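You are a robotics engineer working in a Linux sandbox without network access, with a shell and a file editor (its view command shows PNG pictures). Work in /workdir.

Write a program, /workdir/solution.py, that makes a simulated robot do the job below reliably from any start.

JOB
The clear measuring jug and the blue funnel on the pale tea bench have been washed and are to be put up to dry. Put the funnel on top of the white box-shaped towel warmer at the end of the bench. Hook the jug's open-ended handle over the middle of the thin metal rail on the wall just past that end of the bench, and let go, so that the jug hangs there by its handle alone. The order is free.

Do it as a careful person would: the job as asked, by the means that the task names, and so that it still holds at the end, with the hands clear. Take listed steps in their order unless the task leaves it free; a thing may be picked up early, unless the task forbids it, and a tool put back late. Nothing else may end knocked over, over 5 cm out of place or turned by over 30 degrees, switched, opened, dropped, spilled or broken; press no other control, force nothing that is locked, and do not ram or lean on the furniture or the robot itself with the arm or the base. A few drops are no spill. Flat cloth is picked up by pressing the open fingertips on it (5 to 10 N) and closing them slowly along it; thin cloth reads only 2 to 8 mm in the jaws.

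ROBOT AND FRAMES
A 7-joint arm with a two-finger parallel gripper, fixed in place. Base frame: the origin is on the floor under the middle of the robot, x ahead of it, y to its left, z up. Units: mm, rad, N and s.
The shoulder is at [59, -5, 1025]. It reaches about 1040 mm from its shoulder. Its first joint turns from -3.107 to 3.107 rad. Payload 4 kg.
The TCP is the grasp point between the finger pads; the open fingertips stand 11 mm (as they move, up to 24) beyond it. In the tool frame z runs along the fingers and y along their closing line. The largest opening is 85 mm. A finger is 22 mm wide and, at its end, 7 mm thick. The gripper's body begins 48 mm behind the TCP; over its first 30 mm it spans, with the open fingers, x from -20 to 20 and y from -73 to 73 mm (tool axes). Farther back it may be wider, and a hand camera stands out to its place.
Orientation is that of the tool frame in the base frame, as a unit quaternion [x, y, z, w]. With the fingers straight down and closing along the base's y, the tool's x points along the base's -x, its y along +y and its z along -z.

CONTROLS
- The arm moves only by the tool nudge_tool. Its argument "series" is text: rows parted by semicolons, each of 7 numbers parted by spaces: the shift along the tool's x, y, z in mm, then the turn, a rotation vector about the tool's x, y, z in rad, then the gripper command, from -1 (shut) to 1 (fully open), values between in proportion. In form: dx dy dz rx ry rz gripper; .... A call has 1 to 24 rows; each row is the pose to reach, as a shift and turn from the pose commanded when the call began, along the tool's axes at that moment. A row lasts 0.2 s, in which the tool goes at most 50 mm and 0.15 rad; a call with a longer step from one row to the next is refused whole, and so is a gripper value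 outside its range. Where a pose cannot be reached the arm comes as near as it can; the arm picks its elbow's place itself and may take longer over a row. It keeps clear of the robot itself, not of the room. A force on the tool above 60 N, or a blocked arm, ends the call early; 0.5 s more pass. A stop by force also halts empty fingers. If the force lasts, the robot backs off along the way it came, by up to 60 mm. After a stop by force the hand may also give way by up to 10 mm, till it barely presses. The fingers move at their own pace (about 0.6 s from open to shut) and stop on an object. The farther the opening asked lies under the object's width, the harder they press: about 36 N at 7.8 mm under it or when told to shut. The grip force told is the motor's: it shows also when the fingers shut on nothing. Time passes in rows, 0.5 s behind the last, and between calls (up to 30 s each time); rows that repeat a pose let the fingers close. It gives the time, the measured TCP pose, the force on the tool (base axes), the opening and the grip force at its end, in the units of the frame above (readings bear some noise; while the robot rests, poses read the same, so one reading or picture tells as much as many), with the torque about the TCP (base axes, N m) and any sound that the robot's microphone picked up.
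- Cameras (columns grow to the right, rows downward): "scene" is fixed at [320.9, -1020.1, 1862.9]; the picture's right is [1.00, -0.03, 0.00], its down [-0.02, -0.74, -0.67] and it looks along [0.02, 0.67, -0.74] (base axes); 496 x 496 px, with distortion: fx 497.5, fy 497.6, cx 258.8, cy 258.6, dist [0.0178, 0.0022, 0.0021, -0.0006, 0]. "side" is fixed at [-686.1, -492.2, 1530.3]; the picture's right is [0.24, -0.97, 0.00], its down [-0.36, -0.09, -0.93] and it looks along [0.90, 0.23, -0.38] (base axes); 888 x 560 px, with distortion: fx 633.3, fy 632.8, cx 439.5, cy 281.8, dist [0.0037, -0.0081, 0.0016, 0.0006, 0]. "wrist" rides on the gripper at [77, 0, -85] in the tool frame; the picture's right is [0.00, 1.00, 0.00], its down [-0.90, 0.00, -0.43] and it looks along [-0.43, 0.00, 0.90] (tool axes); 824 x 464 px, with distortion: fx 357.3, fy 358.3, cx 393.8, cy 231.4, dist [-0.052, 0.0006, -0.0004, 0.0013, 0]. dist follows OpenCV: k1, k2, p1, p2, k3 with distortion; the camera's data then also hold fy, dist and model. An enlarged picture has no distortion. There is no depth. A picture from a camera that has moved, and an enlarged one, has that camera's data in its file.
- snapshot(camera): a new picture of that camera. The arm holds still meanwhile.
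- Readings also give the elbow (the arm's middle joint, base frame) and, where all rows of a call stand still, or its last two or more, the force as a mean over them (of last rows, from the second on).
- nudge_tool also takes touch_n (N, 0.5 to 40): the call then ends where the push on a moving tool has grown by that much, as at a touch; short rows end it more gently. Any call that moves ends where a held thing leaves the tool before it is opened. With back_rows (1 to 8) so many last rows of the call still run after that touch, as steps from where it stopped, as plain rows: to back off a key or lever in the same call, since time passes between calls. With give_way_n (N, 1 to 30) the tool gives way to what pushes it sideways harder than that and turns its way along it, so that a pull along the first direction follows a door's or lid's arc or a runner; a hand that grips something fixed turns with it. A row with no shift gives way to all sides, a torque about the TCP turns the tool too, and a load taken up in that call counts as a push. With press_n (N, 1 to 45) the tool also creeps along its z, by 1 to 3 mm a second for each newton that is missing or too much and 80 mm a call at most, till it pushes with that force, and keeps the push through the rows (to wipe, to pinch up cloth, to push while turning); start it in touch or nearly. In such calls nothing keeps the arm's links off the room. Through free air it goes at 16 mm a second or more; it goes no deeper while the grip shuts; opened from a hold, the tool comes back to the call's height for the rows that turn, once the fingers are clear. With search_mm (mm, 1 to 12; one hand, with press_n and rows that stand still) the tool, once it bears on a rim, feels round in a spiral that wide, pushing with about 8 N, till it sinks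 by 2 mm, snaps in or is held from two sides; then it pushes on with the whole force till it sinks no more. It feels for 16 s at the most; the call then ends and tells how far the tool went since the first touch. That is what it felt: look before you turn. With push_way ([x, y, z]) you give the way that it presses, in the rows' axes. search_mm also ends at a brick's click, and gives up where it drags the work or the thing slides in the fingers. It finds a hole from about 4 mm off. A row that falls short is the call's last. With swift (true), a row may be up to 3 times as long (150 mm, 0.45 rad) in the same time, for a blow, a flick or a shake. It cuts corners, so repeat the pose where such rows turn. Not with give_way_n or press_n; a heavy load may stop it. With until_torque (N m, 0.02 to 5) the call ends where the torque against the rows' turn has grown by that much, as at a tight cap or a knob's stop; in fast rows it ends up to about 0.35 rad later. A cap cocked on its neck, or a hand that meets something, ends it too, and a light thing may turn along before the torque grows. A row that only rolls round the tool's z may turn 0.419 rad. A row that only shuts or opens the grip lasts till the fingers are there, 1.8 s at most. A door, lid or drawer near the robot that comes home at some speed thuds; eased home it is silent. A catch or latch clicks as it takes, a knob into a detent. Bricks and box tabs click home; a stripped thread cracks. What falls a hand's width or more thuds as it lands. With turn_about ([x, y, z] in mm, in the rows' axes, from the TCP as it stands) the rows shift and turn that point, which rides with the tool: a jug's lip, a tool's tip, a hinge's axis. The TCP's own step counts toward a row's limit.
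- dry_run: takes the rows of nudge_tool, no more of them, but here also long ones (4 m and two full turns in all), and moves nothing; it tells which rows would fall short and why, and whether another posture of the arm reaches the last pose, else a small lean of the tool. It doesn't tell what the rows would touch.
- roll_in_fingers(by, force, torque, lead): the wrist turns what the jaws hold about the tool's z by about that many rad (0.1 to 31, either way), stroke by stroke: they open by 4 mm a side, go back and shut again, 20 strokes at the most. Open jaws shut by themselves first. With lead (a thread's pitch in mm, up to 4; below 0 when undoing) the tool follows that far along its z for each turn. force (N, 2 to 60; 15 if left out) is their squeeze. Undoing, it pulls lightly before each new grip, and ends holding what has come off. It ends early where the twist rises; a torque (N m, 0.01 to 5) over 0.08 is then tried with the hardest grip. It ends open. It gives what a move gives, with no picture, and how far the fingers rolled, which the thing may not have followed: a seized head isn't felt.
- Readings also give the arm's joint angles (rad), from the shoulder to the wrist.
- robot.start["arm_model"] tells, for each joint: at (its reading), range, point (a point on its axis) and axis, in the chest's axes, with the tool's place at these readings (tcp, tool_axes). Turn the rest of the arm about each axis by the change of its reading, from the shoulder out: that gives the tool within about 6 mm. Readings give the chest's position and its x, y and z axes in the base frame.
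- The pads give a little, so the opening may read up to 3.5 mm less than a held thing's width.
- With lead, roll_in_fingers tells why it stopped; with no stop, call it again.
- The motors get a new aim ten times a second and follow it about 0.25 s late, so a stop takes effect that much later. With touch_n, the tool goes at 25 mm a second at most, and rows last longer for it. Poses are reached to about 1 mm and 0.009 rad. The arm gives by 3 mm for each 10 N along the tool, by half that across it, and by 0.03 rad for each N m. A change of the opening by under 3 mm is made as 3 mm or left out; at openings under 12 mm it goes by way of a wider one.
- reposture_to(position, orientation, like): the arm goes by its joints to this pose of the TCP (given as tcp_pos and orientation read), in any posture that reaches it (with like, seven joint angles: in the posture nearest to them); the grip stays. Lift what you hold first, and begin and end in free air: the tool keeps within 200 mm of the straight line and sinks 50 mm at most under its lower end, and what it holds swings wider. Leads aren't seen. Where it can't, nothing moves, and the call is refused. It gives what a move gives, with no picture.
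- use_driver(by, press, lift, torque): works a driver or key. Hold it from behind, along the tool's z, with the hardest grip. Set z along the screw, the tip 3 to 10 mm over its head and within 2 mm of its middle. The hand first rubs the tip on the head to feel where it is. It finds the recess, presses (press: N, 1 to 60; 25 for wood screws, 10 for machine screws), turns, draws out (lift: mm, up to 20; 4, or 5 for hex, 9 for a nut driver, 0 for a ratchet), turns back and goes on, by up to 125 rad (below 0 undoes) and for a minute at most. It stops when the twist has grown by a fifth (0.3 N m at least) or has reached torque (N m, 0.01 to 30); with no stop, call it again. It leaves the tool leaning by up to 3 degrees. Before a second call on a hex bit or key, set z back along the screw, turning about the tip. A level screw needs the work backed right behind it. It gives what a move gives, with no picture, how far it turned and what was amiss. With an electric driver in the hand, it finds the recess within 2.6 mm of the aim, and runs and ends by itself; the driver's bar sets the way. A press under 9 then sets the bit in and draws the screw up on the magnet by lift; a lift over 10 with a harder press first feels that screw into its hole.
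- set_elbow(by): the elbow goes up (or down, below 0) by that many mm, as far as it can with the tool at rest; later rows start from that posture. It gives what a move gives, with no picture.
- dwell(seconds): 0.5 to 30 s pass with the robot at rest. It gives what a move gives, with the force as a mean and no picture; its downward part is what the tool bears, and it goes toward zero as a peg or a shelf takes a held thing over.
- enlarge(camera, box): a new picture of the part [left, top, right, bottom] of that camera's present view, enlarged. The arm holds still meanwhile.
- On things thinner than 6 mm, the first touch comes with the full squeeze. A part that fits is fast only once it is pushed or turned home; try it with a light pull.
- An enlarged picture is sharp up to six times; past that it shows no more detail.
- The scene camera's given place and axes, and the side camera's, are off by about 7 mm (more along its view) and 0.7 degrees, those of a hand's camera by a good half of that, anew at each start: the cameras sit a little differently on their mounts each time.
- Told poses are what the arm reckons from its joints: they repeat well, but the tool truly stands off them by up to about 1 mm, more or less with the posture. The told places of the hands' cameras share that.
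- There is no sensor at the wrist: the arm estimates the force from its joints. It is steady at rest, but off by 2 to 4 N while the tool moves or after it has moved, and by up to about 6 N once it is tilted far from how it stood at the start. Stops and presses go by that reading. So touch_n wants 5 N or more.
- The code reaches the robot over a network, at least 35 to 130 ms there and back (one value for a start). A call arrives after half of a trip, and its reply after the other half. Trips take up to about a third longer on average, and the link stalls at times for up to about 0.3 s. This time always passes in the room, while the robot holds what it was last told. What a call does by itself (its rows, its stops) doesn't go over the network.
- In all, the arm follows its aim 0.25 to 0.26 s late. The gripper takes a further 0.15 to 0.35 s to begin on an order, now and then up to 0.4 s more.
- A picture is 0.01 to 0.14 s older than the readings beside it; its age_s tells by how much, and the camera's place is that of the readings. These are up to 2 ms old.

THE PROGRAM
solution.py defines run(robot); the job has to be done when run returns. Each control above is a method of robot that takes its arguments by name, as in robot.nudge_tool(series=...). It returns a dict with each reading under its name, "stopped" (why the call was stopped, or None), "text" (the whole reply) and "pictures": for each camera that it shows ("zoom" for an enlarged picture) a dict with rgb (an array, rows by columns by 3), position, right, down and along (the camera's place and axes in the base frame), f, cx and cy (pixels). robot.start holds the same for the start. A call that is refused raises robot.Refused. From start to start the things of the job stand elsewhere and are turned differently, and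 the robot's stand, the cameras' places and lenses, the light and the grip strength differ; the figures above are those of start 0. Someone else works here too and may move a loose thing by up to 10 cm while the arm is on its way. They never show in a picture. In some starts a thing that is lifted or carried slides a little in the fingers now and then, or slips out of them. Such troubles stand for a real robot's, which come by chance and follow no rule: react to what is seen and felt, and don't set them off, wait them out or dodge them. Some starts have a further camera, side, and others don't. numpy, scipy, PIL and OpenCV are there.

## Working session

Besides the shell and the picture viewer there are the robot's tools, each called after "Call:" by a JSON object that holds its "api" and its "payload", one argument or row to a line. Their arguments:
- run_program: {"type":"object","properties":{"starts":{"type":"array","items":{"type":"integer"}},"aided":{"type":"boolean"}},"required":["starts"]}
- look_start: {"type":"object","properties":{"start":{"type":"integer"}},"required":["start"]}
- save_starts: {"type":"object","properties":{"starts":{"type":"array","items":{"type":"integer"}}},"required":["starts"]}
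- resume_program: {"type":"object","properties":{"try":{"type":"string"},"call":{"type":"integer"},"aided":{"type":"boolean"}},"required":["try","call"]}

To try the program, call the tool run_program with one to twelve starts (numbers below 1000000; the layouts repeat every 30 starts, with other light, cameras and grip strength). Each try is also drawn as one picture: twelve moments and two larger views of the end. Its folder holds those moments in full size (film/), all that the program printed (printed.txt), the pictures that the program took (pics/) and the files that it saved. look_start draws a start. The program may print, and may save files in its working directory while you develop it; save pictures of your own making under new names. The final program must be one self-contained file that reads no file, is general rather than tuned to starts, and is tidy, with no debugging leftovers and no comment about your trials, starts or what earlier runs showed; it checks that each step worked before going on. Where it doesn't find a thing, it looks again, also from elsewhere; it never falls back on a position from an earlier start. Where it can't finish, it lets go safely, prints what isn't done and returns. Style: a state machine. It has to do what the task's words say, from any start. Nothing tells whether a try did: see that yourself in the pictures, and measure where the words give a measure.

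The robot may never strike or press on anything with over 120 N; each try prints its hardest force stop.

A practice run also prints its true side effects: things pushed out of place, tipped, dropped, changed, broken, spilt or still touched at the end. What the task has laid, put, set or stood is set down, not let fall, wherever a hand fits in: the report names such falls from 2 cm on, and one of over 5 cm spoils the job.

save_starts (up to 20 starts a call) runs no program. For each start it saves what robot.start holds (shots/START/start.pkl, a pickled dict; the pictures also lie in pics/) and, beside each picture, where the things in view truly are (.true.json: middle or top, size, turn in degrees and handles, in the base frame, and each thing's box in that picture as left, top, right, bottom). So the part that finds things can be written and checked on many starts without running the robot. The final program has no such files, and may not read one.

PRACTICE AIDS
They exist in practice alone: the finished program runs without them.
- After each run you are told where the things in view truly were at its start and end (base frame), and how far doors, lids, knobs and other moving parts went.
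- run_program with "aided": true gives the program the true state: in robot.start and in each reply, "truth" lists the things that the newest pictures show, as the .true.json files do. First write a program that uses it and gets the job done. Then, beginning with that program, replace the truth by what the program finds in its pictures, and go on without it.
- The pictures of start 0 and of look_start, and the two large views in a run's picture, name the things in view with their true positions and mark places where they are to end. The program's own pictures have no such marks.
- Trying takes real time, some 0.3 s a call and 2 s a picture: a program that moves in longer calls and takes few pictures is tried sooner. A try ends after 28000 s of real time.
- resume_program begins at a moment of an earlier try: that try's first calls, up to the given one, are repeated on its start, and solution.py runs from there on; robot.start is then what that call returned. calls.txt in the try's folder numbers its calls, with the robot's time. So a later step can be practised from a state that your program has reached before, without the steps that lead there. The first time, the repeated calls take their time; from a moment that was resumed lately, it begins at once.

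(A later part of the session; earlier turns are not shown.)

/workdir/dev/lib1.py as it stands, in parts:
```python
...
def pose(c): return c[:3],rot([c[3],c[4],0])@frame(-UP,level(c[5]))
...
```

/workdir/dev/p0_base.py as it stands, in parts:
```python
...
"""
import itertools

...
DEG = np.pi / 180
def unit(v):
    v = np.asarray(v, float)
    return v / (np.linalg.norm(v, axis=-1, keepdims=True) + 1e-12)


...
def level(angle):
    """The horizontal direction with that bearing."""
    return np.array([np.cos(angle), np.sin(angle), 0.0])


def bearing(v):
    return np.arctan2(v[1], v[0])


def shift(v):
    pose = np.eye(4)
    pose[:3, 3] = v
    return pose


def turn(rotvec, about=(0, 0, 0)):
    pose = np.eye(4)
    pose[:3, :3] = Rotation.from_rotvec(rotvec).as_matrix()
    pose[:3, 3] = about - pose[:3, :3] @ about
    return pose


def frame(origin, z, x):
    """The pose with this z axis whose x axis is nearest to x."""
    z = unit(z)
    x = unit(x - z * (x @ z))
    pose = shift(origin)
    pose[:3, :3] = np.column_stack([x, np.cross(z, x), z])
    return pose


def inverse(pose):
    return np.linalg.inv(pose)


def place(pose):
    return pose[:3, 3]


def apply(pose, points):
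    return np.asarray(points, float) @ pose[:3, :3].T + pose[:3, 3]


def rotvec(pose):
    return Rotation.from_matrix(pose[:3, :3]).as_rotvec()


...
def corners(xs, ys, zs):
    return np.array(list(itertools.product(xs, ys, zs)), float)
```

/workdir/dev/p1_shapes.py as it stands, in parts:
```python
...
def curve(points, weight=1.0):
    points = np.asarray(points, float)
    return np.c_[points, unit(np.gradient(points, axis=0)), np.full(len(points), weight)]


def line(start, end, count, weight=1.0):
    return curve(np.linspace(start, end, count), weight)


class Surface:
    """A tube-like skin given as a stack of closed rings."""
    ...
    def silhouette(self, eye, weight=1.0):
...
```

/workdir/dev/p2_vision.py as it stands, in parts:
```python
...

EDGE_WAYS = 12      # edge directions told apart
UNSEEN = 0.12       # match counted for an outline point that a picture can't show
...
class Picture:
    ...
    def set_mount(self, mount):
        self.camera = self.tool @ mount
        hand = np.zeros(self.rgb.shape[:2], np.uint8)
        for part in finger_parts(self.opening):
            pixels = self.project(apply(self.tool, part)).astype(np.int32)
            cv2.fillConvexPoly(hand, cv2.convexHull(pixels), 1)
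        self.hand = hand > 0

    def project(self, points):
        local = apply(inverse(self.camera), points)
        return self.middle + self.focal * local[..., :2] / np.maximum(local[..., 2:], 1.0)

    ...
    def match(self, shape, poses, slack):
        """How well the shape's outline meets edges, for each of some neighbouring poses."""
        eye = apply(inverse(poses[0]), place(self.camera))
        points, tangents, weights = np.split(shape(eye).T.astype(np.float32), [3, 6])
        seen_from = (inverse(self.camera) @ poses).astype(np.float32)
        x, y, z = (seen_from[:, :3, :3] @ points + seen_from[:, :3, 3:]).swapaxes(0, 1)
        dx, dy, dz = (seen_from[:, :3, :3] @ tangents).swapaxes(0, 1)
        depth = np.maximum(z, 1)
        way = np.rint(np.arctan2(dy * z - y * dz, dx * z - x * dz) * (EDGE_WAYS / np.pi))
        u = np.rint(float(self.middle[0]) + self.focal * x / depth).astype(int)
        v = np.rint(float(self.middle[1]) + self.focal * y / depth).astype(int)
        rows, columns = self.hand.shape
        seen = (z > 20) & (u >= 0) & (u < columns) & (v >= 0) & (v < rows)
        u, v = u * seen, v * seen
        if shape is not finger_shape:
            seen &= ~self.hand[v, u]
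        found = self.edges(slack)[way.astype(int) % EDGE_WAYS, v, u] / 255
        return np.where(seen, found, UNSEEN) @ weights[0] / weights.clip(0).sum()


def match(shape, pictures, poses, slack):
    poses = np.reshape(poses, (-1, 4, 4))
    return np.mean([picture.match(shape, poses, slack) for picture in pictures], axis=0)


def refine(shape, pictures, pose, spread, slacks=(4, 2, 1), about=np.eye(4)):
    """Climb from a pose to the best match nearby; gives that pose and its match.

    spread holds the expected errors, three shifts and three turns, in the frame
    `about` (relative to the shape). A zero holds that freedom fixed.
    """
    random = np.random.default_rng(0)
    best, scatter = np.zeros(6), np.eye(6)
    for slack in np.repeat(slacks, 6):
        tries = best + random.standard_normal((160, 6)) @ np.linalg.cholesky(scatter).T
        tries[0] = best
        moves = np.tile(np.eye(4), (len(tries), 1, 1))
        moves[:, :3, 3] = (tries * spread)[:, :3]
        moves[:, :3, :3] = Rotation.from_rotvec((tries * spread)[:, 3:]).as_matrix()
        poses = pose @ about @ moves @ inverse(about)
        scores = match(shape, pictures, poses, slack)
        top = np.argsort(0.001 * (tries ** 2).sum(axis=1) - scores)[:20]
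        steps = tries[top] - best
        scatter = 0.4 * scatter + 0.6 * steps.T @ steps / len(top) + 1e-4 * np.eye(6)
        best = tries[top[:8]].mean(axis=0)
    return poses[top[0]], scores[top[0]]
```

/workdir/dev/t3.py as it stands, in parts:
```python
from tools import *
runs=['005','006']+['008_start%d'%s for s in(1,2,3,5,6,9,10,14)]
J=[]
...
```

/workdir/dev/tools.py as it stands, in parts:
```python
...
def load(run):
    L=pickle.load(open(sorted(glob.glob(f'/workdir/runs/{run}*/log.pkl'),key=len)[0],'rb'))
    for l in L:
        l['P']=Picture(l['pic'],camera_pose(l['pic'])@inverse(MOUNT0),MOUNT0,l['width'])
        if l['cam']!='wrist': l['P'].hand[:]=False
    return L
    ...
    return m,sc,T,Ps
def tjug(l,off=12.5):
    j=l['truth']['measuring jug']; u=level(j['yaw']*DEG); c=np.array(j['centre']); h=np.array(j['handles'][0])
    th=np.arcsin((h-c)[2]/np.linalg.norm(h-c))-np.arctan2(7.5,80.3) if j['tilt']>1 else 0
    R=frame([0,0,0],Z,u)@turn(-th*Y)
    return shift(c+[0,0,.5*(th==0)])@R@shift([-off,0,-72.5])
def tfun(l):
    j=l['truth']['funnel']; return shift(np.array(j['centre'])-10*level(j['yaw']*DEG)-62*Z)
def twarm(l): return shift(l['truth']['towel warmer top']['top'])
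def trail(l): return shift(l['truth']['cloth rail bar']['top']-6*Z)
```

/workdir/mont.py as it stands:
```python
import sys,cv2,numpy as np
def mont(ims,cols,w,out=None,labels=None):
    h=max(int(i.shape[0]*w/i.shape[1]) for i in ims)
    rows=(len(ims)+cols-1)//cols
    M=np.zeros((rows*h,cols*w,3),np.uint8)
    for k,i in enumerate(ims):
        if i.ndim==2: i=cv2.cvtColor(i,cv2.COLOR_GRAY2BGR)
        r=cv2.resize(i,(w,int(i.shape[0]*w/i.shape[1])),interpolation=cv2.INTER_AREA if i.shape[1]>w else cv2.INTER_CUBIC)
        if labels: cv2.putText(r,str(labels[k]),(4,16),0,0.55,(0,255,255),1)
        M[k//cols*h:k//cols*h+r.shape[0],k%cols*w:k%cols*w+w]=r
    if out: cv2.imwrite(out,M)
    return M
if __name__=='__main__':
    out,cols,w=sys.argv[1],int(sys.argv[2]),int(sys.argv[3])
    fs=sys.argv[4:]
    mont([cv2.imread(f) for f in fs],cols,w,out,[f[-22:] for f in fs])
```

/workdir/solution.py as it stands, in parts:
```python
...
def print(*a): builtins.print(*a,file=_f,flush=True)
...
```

View /workdir/pics/m1.png

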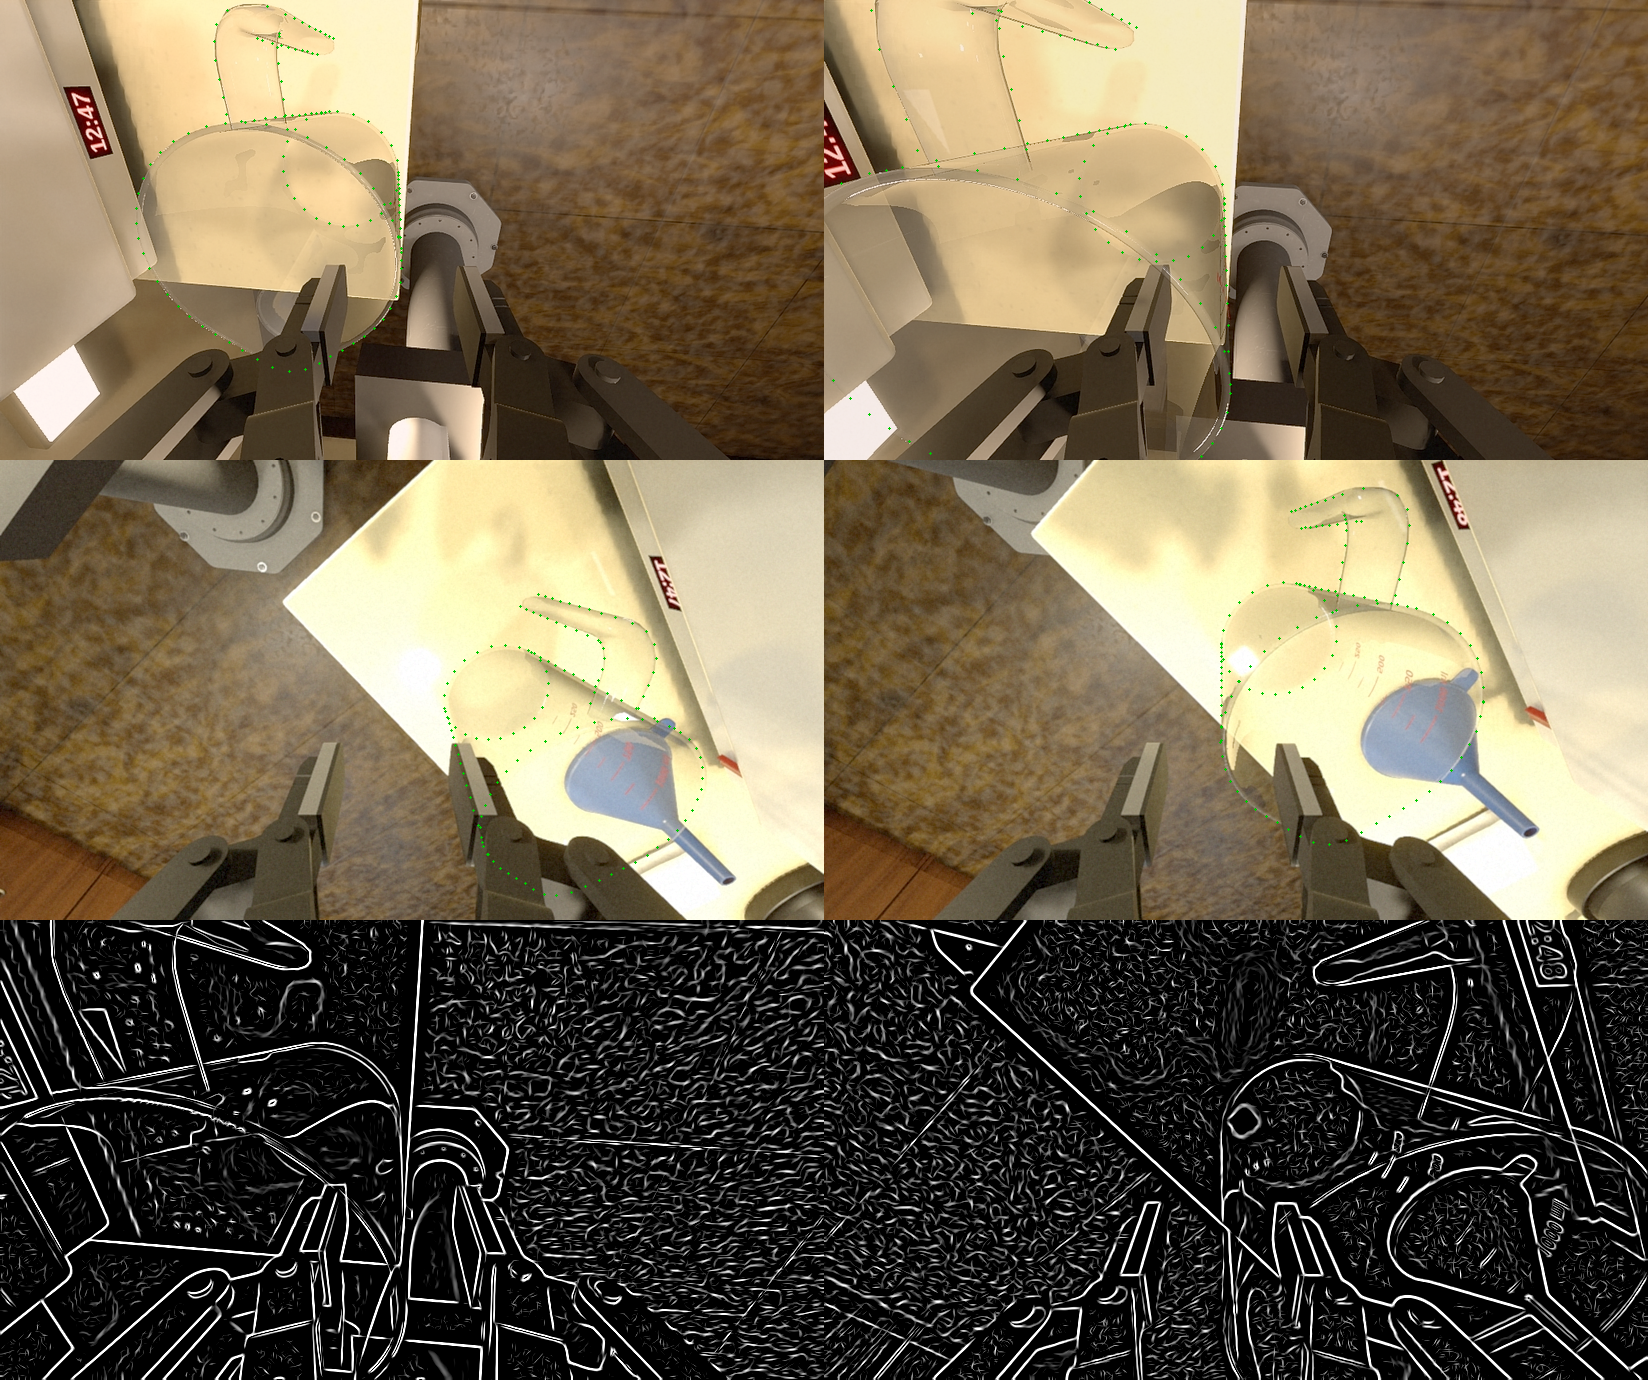

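```bash
cd /workdir/dev && python3 - <<'E'
s=open('p1_shapes.py').read()
s=s[:s.index('FP=dict')]
s+='''def lathe(radii, heights):
    """A surface round the z axis; radii has a row per height and a column per bearing."""
    angles = np.linspace(0, 2 * np.pi, radii.shape[1], endpoint=False)
    return Surface(np.stack([radii * np.cos(angles), radii * np.sin(angles),
                             np.broadcast_to(heights, radii.shape)], axis=2))


# The hand, in the tool frame.

def finger_shape(eye):
    """The edges of the open fingers' pads."""
    right = np.vstack([line((11, 44.4, 6), (11, 44.4, -25.4), 14),
                       line((11, 49.6, 6), (11, 49.6, -25.4), 14),
                       line((-10.5, 42.6, 5), (-10.5, 42.6, -25.4), 20),
                       line((-6, 42.6, 10.9), (6, 42.6, 10.9), 8),
                       line((10.2, 43.5, 9.4), (10.2, 48.5, 9.4), 8),
                       line((11, 45.3, -26.4), (11, 48.7, -26.4), 6)])
    return np.vstack([right, right * (1, -1, 1, 1, -1, 1, 1)])


def fingertip(opening):
    """How far the fingertips stand beyond the TCP."""
    return 24 - 13 * (opening / 85) ** 2


def finger_parts(opening):
    """The convex parts of the hand that stand in the camera's view."""
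    inner, tip = opening / 2, fingertip(opening)
    for side in (-1, 1):
        root = corners((-14, 14), (side * (inner + 1), side * (inner + 30)), [tip - 42])
        yield corners((-12, 12), (side * (inner - 1), side * (inner + 13)), (tip + 1, tip - 42))
        yield np.vstack([root, corners((-20, 20), (side * 7, side * 70), [-75])])
    yield corners((-15, 15), (-25, 25), (-50, -75))


def hand_balls(opening):
    """Balls (x, y, z, radius) that cover the hand and its cameras."""
    inner, tip = opening / 2, fingertip(opening)
    side = np.array([(0, inner + 5, tip - 10, 13), (0, inner + 16, tip - 46, 20),
                     (0, 52 + inner / 4, -72, 16), (58, 26, -152, 22)])
    middle = [(0, 0, -72, 28), (82, 0, -100, 18), (-36, 0, -103, 26)]
    middle += [(0, 0, z, 40) for z in range(-125, -290, -40)]
    return np.vstack([middle, side, side * (1, -1, 1, 1)])


# The jug: origin in the middle of its base, z up, x toward the handle.

JUG_HEIGHT = 145.0
JUG_SLOT = 74.0                         # x of the middle of the gap between body and handle
JUG_SLOT_ENDS = (22.0, 124.0)           # z of the handle's open end; of a rail right in the gap
JUG_HOOK = np.array([80.5, 0, 122.0])   # where the rail lies in the bend of the handle
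JUG_HANG_TILT = 40 * DEG                # how it hangs, with its weight under the hook
JUG_BALLS = np.array([(0, 0, 45, 54), (0, 0, 95, 58), (-64, 0, 136, 12), (76, 0, 134, 13)]
                     + [(94, 0, z, 12) for z in (32, 65, 100, 130)]
                     + [(*(r * level(a))[:2], z, 18) for r, z in ((37, 14), (46, 131))
                        for a in np.arange(8) * np.pi / 4])


def jug_radius(z):
    return 50 + 10 * z / JUG_HEIGHT


def jug_body():
    z = np.linspace(2, JUG_HEIGHT, 14)[:, None]
    from_spout = np.linspace(-np.pi, np.pi, 48, endpoint=False)
    spout = 13 * np.exp(-(from_spout / 0.33) ** 2) * np.clip(1 - (JUG_HEIGHT - z) / 42, 0, 1) ** 2
    return lathe(jug_radius(z) + spout, z)


def jug_handle():
    bend = [(80 + 14 * np.sin(a), 0, 122 + 14 * np.cos(a)) for a in np.linspace(0, np.pi / 2, 5)]
    spine = curve([(x, 0, 136) for x in (62, 68, 74)] + bend
                  + [(94, 0, z) for z in range(112, 30, -10)])[:, None]
    angles = np.linspace(0, 2 * np.pi, 16, endpoint=False)[:, None]
    return Surface(spine[..., :3] + 11.7 * np.cos(angles) * Y
                   + 5.8 * np.sin(angles) * np.cross(spine[..., 3:6], Y))


JUG_BODY, JUG_HANDLE = jug_body(), jug_handle()
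JUG_RIMS = np.vstack([curve(JUG_BODY.points[-1]), curve(JUG_BODY.points[0, ::2])])


def jug_shape(eye):
    return np.vstack([JUG_RIMS, JUG_BODY.silhouette(eye), JUG_HANDLE.silhouette(eye)])


# The funnel: origin in the middle of its mouth, z along its stem.

FUNNEL_RADIUS = 57.5
FUNNEL_BALLS = np.array([(0, 0, 36, 36), (0, 0, 80, 12), (0, 0, 98, 9), (0, 0, 117, 9)]
                        + [(*(50 * level(a))[:2], 10, 12) for a in np.arange(12) * np.pi / 6])


def funnel_body():
    z = np.linspace(2, 125, 22)[:, None]
    radii = np.interp(z, (0, 11, 85, 125), (FUNNEL_RADIUS, FUNNEL_RADIUS, 7.3, 4.8))
    return lathe(np.repeat(radii, 32, axis=1), z)


FUNNEL_BODY = funnel_body()
FUNNEL_RIMS = np.vstack([curve(FUNNEL_BODY.points[0]), curve(FUNNEL_BODY.points[-1, ::3])])


def funnel_shape(eye):
    return np.vstack([FUNNEL_RIMS, FUNNEL_BODY.silhouette(eye)])


# The towel warmer: origin in the middle of its top, x toward the wall.

WARMER_HEIGHT = 340.0
WARMER_FRONT, WARMER_BACK, WARMER_SIDE = -166.0, 138.0, 207.0


def warmer_shape(eye):
    front, back, side, door_gap, door_foot = WARMER_FRONT, WARMER_BACK, WARMER_SIDE, -137, -281
    edges = [line((x, 10 - side, -3), (x, side - 10, -3), 20) for x in (front, door_gap, back)]
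    edges += [line((front + 10, y, -3), (back - 10, y, -3), 20) for y in (-side, side)]
    if eye[0] < front:
        edges += [line((front, y, -10), (front, y, door_foot), 10) for y in (-side, side)]
        edges += [line((front, -side, door_foot), (front, side, door_foot), 20)]
    return np.vstack(edges)


# The rail: origin in the middle of its bar, x toward the wall.

RAIL_RADIUS, RAIL_END, RAIL_TO_WALL = 6.0, 300.0, 65.0


def bar_shape(eye, end=160.0):
    """A length of shiny bar: streaks along it within its width, and none beside it."""
    across = unit(np.cross(Y, eye)) * RAIL_RADIUS
    bands = [(offset, 1) for offset in np.linspace(-1, 1, 7)] + [(-1.6, -1.5), (1.6, -1.5)]
    return np.vstack([line(across * offset - end * Y, across * offset + end * Y, 14, weight)
                      for offset, weight in bands])


def rail_shape(eye):
    """The whole bar, with its two posts and their round wall plates."""
    parts = [bar_shape(eye, RAIL_END - 3)]
    ring = np.array([(0, np.cos(a), np.sin(a)) for a in np.arange(20) * np.pi / 10])
    for post in (-280 * Y, 280 * Y):
        across = unit(np.cross(X, eye - post)) * RAIL_RADIUS
        parts += [curve(post + (RAIL_TO_WALL - 1) * X + 25 * ring)]
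        parts += [line(post + 12 * X + a, post + 48 * X + a, 5) for a in (across, -across)]
    return np.vstack(parts)


'''
open('p1_shapes.py','w').write(s)
s=open('tools.py').read().replace('off=12.5','off=13.3'); open('tools.py','w').write(s)
E
cat > p3_find.py <<'E'
def search(shape, pictures, groups, spread, keep=4, about=np.eye(4)):
    """The best pose and its match, refined from the best few of many guesses.

    The guesses come in groups of neighbours that show much the same outline.
    """
    groups = [np.array(group) for group in groups]
    scores = np.concatenate([match(shape, pictures, group, 4) for group in groups])
    guesses = np.concatenate(groups)
    found = []
    for _ in range(keep):
        guess = guesses[scores.argmax()]
        found.append(refine(shape, pictures, guess, spread, about=about))
        scores[np.abs((guesses - guess) * (80, 80, 80, 1)).max(axis=(1, 2)) < 3 * max(spread)] = -1
    return max(found, key=lambda result: result[1])


def search_near(shape, pictures, pose, spread, about=np.eye(4)):
    """Like search, for a thing that is within about `spread` (see refine) of a pose."""
    tries = np.random.default_rng(1).standard_normal((6000, 6)) * spread
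    tries[:2000] *= np.linspace(0, 1, 2000)[:, None]
    guesses = pose @ about @ displacements(tries) @ inverse(about)
    return search(shape, pictures, [guesses], np.minimum(spread, [2] * 3 + [0.025] * 3), 5, about)


def grid(xs, ys, zs, pose=np.eye(4)):
    """Copies of a pose, shifted to every point of a grid."""
    offsets = corners(xs, ys, zs)
    return displacements(np.c_[offsets, 0 * offsets]) @ pose


def find_mount(pictures):
    """The camera's true pose in the tool frame, from where the open fingers show."""
    views = [picture.from_tool() for picture in pictures]
    steps = np.arange(-12, 13, 1.5)
    guesses = grid(steps, steps, steps)
    guess = guesses[match(finger_shape, views, guesses, 2).argmax()]
    hand, score = refine(finger_shape, views, guess, [1.5] * 3 + [0.004] * 3, (2, 1, 0, 0), MOUNT)
    return inverse(hand) @ MOUNT, score


def find_rail(pictures):
    """Look for a level bar across the space ahead of the robot, then for its ends."""
    heights = np.arange(850, 1250, 6)
    groups = [grid(np.arange(x, x + 60, 6), [0], heights[k:k + 12], turn(yaw * Z))
              for x in range(480, 840, 60) for k in range(0, len(heights), 12)
              for yaw in np.arange(-6, 7, 3) * DEG]
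    bar, _ = search(bar_shape, pictures, groups, (3, 0, 3, 0, 0, 0.02))
    along = bar @ grid([0], np.arange(-400, 400, 3), [0])
    return search(rail_shape, pictures, np.array_split(along, 10), (2, 4, 2, 0, 0, 0.005))


def find_warmer(pictures, wall):
    """Look for the warmer's box, square to the wall, on the robot's right."""
    heights, square = np.arange(1060, 1221, 10), turn(bearing(wall) * Z)
    groups = [grid([x], np.arange(-850, -300, 10), heights, square) for x in range(300, 750, 8)]
    return search(warmer_shape, pictures, groups, (5, 5, 5, 0, 0, 0.01), keep=6)


def standing_guesses(bench, step, yaws):
    """Upright poses all over the bench in front of the warmer, in groups."""
    block = np.arange(0, 96, step)
    return [bench @ grid(x + block, y + block, [0], turn(yaw * Z))
            for x in (-390, -294) for y in range(-320, 220, 96) for yaw in yaws]


def find_jug(pictures, bench):
    groups = standing_guesses(bench, 8, np.arange(0, 360, 10) * DEG)
    return search(jug_shape, pictures, groups, (4, 4, 1, 0, 0, 0.1), keep=8)


def find_funnel(pictures, bench):
    return search(funnel_shape, pictures, standing_guesses(bench, 4, [0]), (3, 3, 1, 0, 0, 0))


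E
python3 - <<'E'
s=open('p2_vision.py').read()
s=s.replace('''        moves = np.tile(np.eye(4), (len(tries), 1, 1))
        moves[:, :3, 3] = (tries * spread)[:, :3]
        moves[:, :3, :3] = Rotation.from_rotvec((tries * spread)[:, 3:]).as_matrix()
        poses = pose @ about @ moves @ inverse(about)
''','''        poses = pose @ about @ displacements(tries * spread) @ inverse(about)
''')
s=s.replace('''    def project(self''','''    def from_tool(self):
        """This picture with the tool frame as its world, and the camera where it is meant to be."""
        view = copy.copy(self)
        view.tool, view.camera = np.eye(4), MOUNT
        return view

    def project(self''')
s=s.replace('''eye = apply(inverse(poses[0]), place(self.camera))''','''eye = poses[0, :3, :3].T @ (place(self.camera) - poses[:, :3, 3].mean(axis=0))''')
s=s.replace('''EDGE_WAYS = 12''','''MOUNT = frame((76.7, 0, -85), (-0.43, 0, 0.903), Y)   # the wrist camera in the tool frame
EDGE_WAYS = 12''')
open('p2_vision.py','w').write(s)
s=open('p0_base.py').read()
s=s.replace('import itertools','import copy\nimport itertools')
s=s.replace('''def frame(''','''def displacements(rows):
    """Poses from rows of a shift and a rotation vector."""
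    poses = np.tile(np.eye(4), (len(rows), 1, 1))
    poses[:, :3, 3] = rows[:, :3]
    poses[:, :3, :3] = Rotation.from_rotvec(rows[:, 3:]).as_matrix()
    return poses


def frame(''')
open('p0_base.py','w').write(s)
E
cat > t4.py <<'E'
from tools import *
runs=['006']+['008_start%d'%s for s in(1,2,3,5,6,9,10,14)]
def rep(n,res,T,t0):
    d=inverse(T)@res[0]; print('  %-8s %.2f'%(n,res[1]),place(d).round(1),(rotvec(d)/DEG).round(1),'%.1fs'%(time.time()-t0))
for r in runs:
    L=load(r); B={}
    for l in L: B.setdefault(l['tag'],l)
    Ps=[l['P'] for l in L[:4]]
    m,s=find_mount(Ps); print(r,s)
    for l in L: l['P'].set_mount(m)
    t=time.time(); R=find_rail(Ps[:2]); rep('rail',R,trail(L[0]),t)
    t=time.time(); W=find_warmer(Ps[2:],R[0][:3,0]); rep('warmer',W,twarm(L[0]),t)
    bench=W[0]@shift(-WARMER_HEIGHT*Z)
    t=time.time(); J=find_jug(Ps[3:],bench); rep('jug',J,tjug(L[0]),t)
    t=time.time(); J=find_funnel(Ps[3:],bench); rep('funnel',J,tfun(L[0]),t)
E
python3 t4.py
```

```text
006 0.8306652661064425
  rail     0.28 [-2.1 -1.4 -0.8] [ 0.   0.  -0.3] 1.3s
  warmer   0.44 [2.3 0.9 2.1] [0.  0.  0.1] 1.2s
  jug      0.53 [-0.2 -3.2  2.3] [  -0.    -0.  -173.9] 0.8s
  funnel   0.64 [ 2.8 -1.7  2.9] [0.  0.  0.1] 0.1s
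008_start1 0.7657352941176471
  rail     0.24 [-0.8 -4.4 -5.3] [ 0.   0.  -0.2] 1.1s
  warmer   0.42 [-0.6  0.9 -1.1] [ 0.   0.  -0.2] 1.6s
  jug      0.66 [-2.7 -0.6 -1.8] [ 0.   0.  -0.3] 1.0s
  funnel   0.67 [ 0.2 -3.5 -2.3] [ 0.   0.  -0.2] 0.1s
008_start2 0.8461484593837536
  rail     0.27 [-2.6 -3.3 -1. ] [ 0.  0. -0.] 1.3s
  warmer   0.43 [ 0.9 -0.2  0.2] [0.  0.  0.2] 1.5s
  jug      0.70 [ 1.5  1.2 -2.8] [ 0.   0.  -0.2] 0.9s
  funnel   0.67 [ 1.8 -3.5  1.1] [0.  0.  0.2] 0.1s
008_start3 0.8046988795518207
  rail     0.28 [-2.  -2.9 -1.4] [ 0.   0.  -0.4] 1.3s
  warmer   0.43 [ 0.9 -0.   0.9] [ 0.  0. -0.] 1.5s
  jug      0.62 [-1.3 -2.6 -0.8] [0.  0.  0.2] 0.8s
  funnel   0.65 [ 2.4 -2.8  1.4] [ 0.  0. -0.] 0.1s
008_start5 0.8346218487394957
  rail     0.27 [-2.9 -1.9  0.7] [ 0.   0.  -0.3] 1.3s
  warmer   0.42 [0.1 0.2 0.9] [ 0.  0. -0.] 1.2s
  jug      0.48 [-1.1 -1.3  0.4] [0.  0.  0.5] 0.9s
  funnel   0.72 [-0.1 -2.1  1.9] [ 0.  0. -0.] 0.1s
008_start6 0.873326330532213
  rail     0.27 [-5.   0.7  0. ] [0. 0. 0.] 1.4s
  warmer   0.35 [ 2.1  2.8 -5.8] [0.  0.  0.3] 1.6s
  jug      0.55 [-0.7  1.4 -3.5] [ 0.   0.  -0.4] 1.1s
  funnel   0.70 [ 4.4 -2.3 -4.1] [0.  0.  0.3] 0.1s
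008_start9 0.8227450980392157
  rail     0.26 [-1.9 -1.6 -1.5] [ 0.   0.  -0.6] 1.2s
  warmer   0.43 [1.1 0.2 1.4] [0.  0.  0.1] 1.5s
  jug      0.69 [-2.6  1.2  1. ] [ 0.   0.  -0.4] 0.9s
  funnel   0.70 [ 1.7 -1.1  1.6] [0.  0.  0.1] 0.1s
008_start10 0.7885084033613445
  rail     0.26 [-2.1 -4.1 -0.8] [ 0.   0.  -0.1] 1.0s
  warmer   0.42 [ 0.5 -0.7 -0.4] [0.  0.  0.1] 1.1s
  jug      0.74 [ 1.9  1.2 -1.1] [0.  0.  0.3] 0.7s
  funnel   0.61 [ 0.5 -4.4  0.1] [0.  0.  0.1] 0.1s
008_start14 0.8197268907563027
  rail     0.23 [ 1.6 -5.7 -7.5] [0. 0. 0.] 1.1s
  warmer   0.36 [ 0.7  1.7 -5.7] [0. 0. 0.] 1.3s
  jug      0.52 [ 1.   1.4 -4.8] [ 0.   0.  -1.2] 0.9s
  funnel   0.62 [ 2.9 -3.7 -5.6] [0. 0. 0.] 0.1s
```

```bash
cd /workdir; ls; ls dev; cat dev/p0_base.py dev/p1_shapes.py
```

```text
dev
mont.py
pics
runs
shots
showlog.py
solution.py
start0
summ.py
aided1.py
lib0.py
lib1.py
mounts.pkl
p0_base.py
p1_shapes.py
p2_vision.py
p3_find.py
t1.py
t2.py
t3.py
t4.py
tools.py
"""Hang the measuring jug on the wall rail and put the funnel on the towel warmer.

Everything is found in pictures of the wrist camera, by matching the outlines
of simple shape models to the pictures' edges. Lengths are in mm, angles in
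rad, and a pose is a 4 x 4 matrix in the base frame.
"""
import copy
import itertools

import cv2
import numpy as np
from scipy.spatial.transform import Rotation

# ------------------------------------------------------------------ geometry

X, Y, Z = np.eye(3)
DEG = np.pi / 180


def unit(v):
    v = np.asarray(v, float)
    return v / (np.linalg.norm(v, axis=-1, keepdims=True) + 1e-12)


def wrap(angle):
    return (angle + np.pi) % (2 * np.pi) - np.pi


def level(angle):
    """The horizontal direction with that bearing."""
    return np.array([np.cos(angle), np.sin(angle), 0.0])


def bearing(v):
    return np.arctan2(v[1], v[0])


def shift(v):
    pose = np.eye(4)
    pose[:3, 3] = v
    return pose


def turn(rotvec, about=(0, 0, 0)):
    pose = np.eye(4)
    pose[:3, :3] = Rotation.from_rotvec(rotvec).as_matrix()
    pose[:3, 3] = about - pose[:3, :3] @ about
    return pose


def displacements(rows):
    """Poses from rows of a shift and a rotation vector."""
    poses = np.tile(np.eye(4), (len(rows), 1, 1))
    poses[:, :3, 3] = rows[:, :3]
    poses[:, :3, :3] = Rotation.from_rotvec(rows[:, 3:]).as_matrix()
    return poses


def frame(origin, z, x):
    """The pose with this z axis whose x axis is nearest to x."""
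    z = unit(z)
    x = unit(x - z * (x @ z))
    pose = shift(origin)
    pose[:3, :3] = np.column_stack([x, np.cross(z, x), z])
    return pose


def inverse(pose):
    return np.linalg.inv(pose)


def place(pose):
    return pose[:3, 3]


def apply(pose, points):
    return np.asarray(points, float) @ pose[:3, :3].T + pose[:3, 3]


def rotvec(pose):
    return Rotation.from_matrix(pose[:3, :3]).as_rotvec()


def apart(a, b):
    """Distance and angle between two poses."""
    return np.linalg.norm(place(a) - place(b)), np.linalg.norm(rotvec(inverse(a) @ b))


def lean(pose):
    """The angle between the pose's z axis and the vertical."""
    return np.arccos(np.clip(pose[2, 2], -1, 1))


def corners(xs, ys, zs):
    return np.array(list(itertools.product(xs, ys, zs)), float)


# -------------------------------------------------------------------- shapes
# A shape takes the eye's place in the thing's own frame and gives the outline
# seen from there, as rows of a point, its tangent and its weight.

def curve(points, weight=1.0):
    points = np.asarray(points, float)
    return np.c_[points, unit(np.gradient(points, axis=0)), np.full(len(points), weight)]


def line(start, end, count, weight=1.0):
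    return curve(np.linspace(start, end, count), weight)


class Surface:
    """A tube-like skin given as a stack of closed rings."""

    def __init__(self, rings):
        self.points = np.asarray(rings, float)
        self.next = np.roll(self.points, -1, axis=1)
        around = self.next - np.roll(self.points, 1, axis=1)
        self.normals = unit(np.cross(around, np.gradient(self.points, axis=0)))

    def silhouette(self, eye, weight=1.0):
        facing = ((self.points - eye) * self.normals).sum(axis=2)
        after = np.roll(facing, -1, axis=1)
        turning = facing * after < 0
        share = (facing[turning] / (facing - after)[turning])[:, None]
        points = self.points[turning] * (1 - share) + self.next[turning] * share
        normals = self.normals[turning] * (1 - share) + np.roll(self.normals, -1, 1)[turning] * share
        return np.c_[points, unit(np.cross(normals, points - eye)), np.full(len(points), weight)]


def lathe(radii, heights):
    """A surface round the z axis; radii has a row per height and a column per bearing."""
    angles = np.linspace(0, 2 * np.pi, radii.shape[1], endpoint=False)
    return Surface(np.stack([radii * np.cos(angles), radii * np.sin(angles),
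                             np.broadcast_to(heights, radii.shape)], axis=2))


# The hand, in the tool frame.

def finger_shape(eye):
    """The edges of the open fingers' pads."""
    right = np.vstack([line((11, 44.4, 6), (11, 44.4, -25.4), 14),
                       line((11, 49.6, 6), (11, 49.6, -25.4), 14),
                       line((-10.5, 42.6, 5), (-10.5, 42.6, -25.4), 20),
                       line((-6, 42.6, 10.9), (6, 42.6, 10.9), 8),
                       line((10.2, 43.5, 9.4), (10.2, 48.5, 9.4), 8),
                       line((11, 45.3, -26.4), (11, 48.7, -26.4), 6)])
    return np.vstack([right, right * (1, -1, 1, 1, -1, 1, 1)])


def fingertip(opening):
    """How far the fingertips stand beyond the TCP."""
    return 24 - 13 * (opening / 85) ** 2


def finger_parts(opening):
    """The convex parts of the hand that stand in the camera's view."""
    inner, tip = opening / 2, fingertip(opening)
    for side in (-1, 1):
        root = corners((-14, 14), (side * (inner + 1), side * (inner + 30)), [tip - 42])
        yield corners((-12, 12), (side * (inner - 1), side * (inner + 13)), (tip + 1, tip - 42))
        yield np.vstack([root, corners((-20, 20), (side * 7, side * 70), [-75])])
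    yield corners((-15, 15), (-25, 25), (-50, -75))


def hand_balls(opening):
    """Balls (x, y, z, radius) that cover the hand and its cameras."""
    inner, tip = opening / 2, fingertip(opening)
    side = np.array([(0, inner + 5, tip - 10, 13), (0, inner + 16, tip - 46, 20),
                     (0, 52 + inner / 4, -72, 16), (58, 26, -152, 22)])
    middle = [(0, 0, -72, 28), (82, 0, -100, 18), (-36, 0, -103, 26)]
    middle += [(0, 0, z, 40) for z in range(-125, -290, -40)]
    return np.vstack([middle, side, side * (1, -1, 1, 1)])


# The jug: origin in the middle of its base, z up, x toward the handle.

JUG_HEIGHT = 145.0
JUG_SLOT = 74.0                         # x of the middle of the gap between body and handle
JUG_SLOT_ENDS = (22.0, 124.0)           # z of the handle's open end; of a rail right in the gap
JUG_HOOK = np.array([80.5, 0, 122.0])   # where the rail lies in the bend of the handle
JUG_HANG_TILT = 40 * DEG                # how it hangs, with its weight under the hook
JUG_BALLS = np.array([(0, 0, 45, 54), (0, 0, 95, 58), (-64, 0, 136, 12), (76, 0, 134, 13)]
                     + [(94, 0, z, 12) for z in (32, 65, 100, 130)]
                     + [(*(r * level(a))[:2], z, 18) for r, z in ((37, 14), (46, 131))
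                        for a in np.arange(8) * np.pi / 4])


def jug_radius(z):
    return 50 + 10 * z / JUG_HEIGHT


def jug_body():
    z = np.linspace(2, JUG_HEIGHT, 14)[:, None]
    from_spout = np.linspace(-np.pi, np.pi, 48, endpoint=False)
    spout = 13 * np.exp(-(from_spout / 0.33) ** 2) * np.clip(1 - (JUG_HEIGHT - z) / 42, 0, 1) ** 2
    return lathe(jug_radius(z) + spout, z)


def jug_handle():
    bend = [(80 + 14 * np.sin(a), 0, 122 + 14 * np.cos(a)) for a in np.linspace(0, np.pi / 2, 5)]
    spine = curve([(x, 0, 136) for x in (62, 68, 74)] + bend
                  + [(94, 0, z) for z in range(112, 30, -10)])[:, None]
    angles = np.linspace(0, 2 * np.pi, 16, endpoint=False)[:, None]
    return Surface(spine[..., :3] + 11.7 * np.cos(angles) * Y
                   + 5.8 * np.sin(angles) * np.cross(spine[..., 3:6], Y))


JUG_BODY, JUG_HANDLE = jug_body(), jug_handle()
JUG_RIMS = np.vstack([curve(JUG_BODY.points[-1]), curve(JUG_BODY.points[0, ::2])])


def jug_shape(eye):
    return np.vstack([JUG_RIMS, JUG_BODY.silhouette(eye), JUG_HANDLE.silhouette(eye)])


# The funnel: origin in the middle of its mouth, z along its stem.

FUNNEL_RADIUS = 57.5
FUNNEL_BALLS = np.array([(0, 0, 36, 36), (0, 0, 80, 12), (0, 0, 98, 9), (0, 0, 117, 9)]
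                        + [(*(50 * level(a))[:2], 10, 12) for a in np.arange(12) * np.pi / 6])


def funnel_body():
    z = np.linspace(2, 125, 22)[:, None]
    radii = np.interp(z, (0, 11, 85, 125), (FUNNEL_RADIUS, FUNNEL_RADIUS, 7.3, 4.8))
    return lathe(np.repeat(radii, 32, axis=1), z)


FUNNEL_BODY = funnel_body()
FUNNEL_RIMS = np.vstack([curve(FUNNEL_BODY.points[0]), curve(FUNNEL_BODY.points[-1, ::3])])


def funnel_shape(eye):
    return np.vstack([FUNNEL_RIMS, FUNNEL_BODY.silhouette(eye)])


# The towel warmer: origin in the middle of its top, x toward the wall.

WARMER_HEIGHT = 340.0
WARMER_FRONT, WARMER_BACK, WARMER_SIDE = -166.0, 138.0, 207.0


def warmer_shape(eye):
    front, back, side, door_gap, door_foot = WARMER_FRONT, WARMER_BACK, WARMER_SIDE, -137, -281
    edges = [line((x, 10 - side, -3), (x, side - 10, -3), 20) for x in (front, door_gap, back)]
    edges += [line((front + 10, y, -3), (back - 10, y, -3), 20) for y in (-side, side)]
    if eye[0] < front:
        edges += [line((front, y, -10), (front, y, door_foot), 10) for y in (-side, side)]
        edges += [line((front, -side, door_foot), (front, side, door_foot), 20)]
    return np.vstack(edges)


# The rail: origin in the middle of its bar, x toward the wall.

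RAIL_RADIUS, RAIL_END, RAIL_TO_WALL = 6.0, 300.0, 65.0


def bar_shape(eye, end=160.0):
    """A length of shiny bar: streaks along it within its width, and none beside it."""
    across = unit(np.cross(Y, eye)) * RAIL_RADIUS
    bands = [(offset, 1) for offset in np.linspace(-1, 1, 7)] + [(-1.6, -1.5), (1.6, -1.5)]
    return np.vstack([line(across * offset - end * Y, across * offset + end * Y, 14, weight)
                      for offset, weight in bands])


def rail_shape(eye):
    """The whole bar, with its two posts and their round wall plates."""
    parts = [bar_shape(eye, RAIL_END - 3)]
    ring = np.array([(0, np.cos(a), np.sin(a)) for a in np.arange(20) * np.pi / 10])
    for post in (-280 * Y, 280 * Y):
        across = unit(np.cross(X, eye - post)) * RAIL_RADIUS
        parts += [curve(post + (RAIL_TO_WALL - 1) * X + 25 * ring)]
        parts += [line(post + 12 * X + a, post + 48 * X + a, 5) for a in (across, -across)]
    return np.vstack(parts)
```

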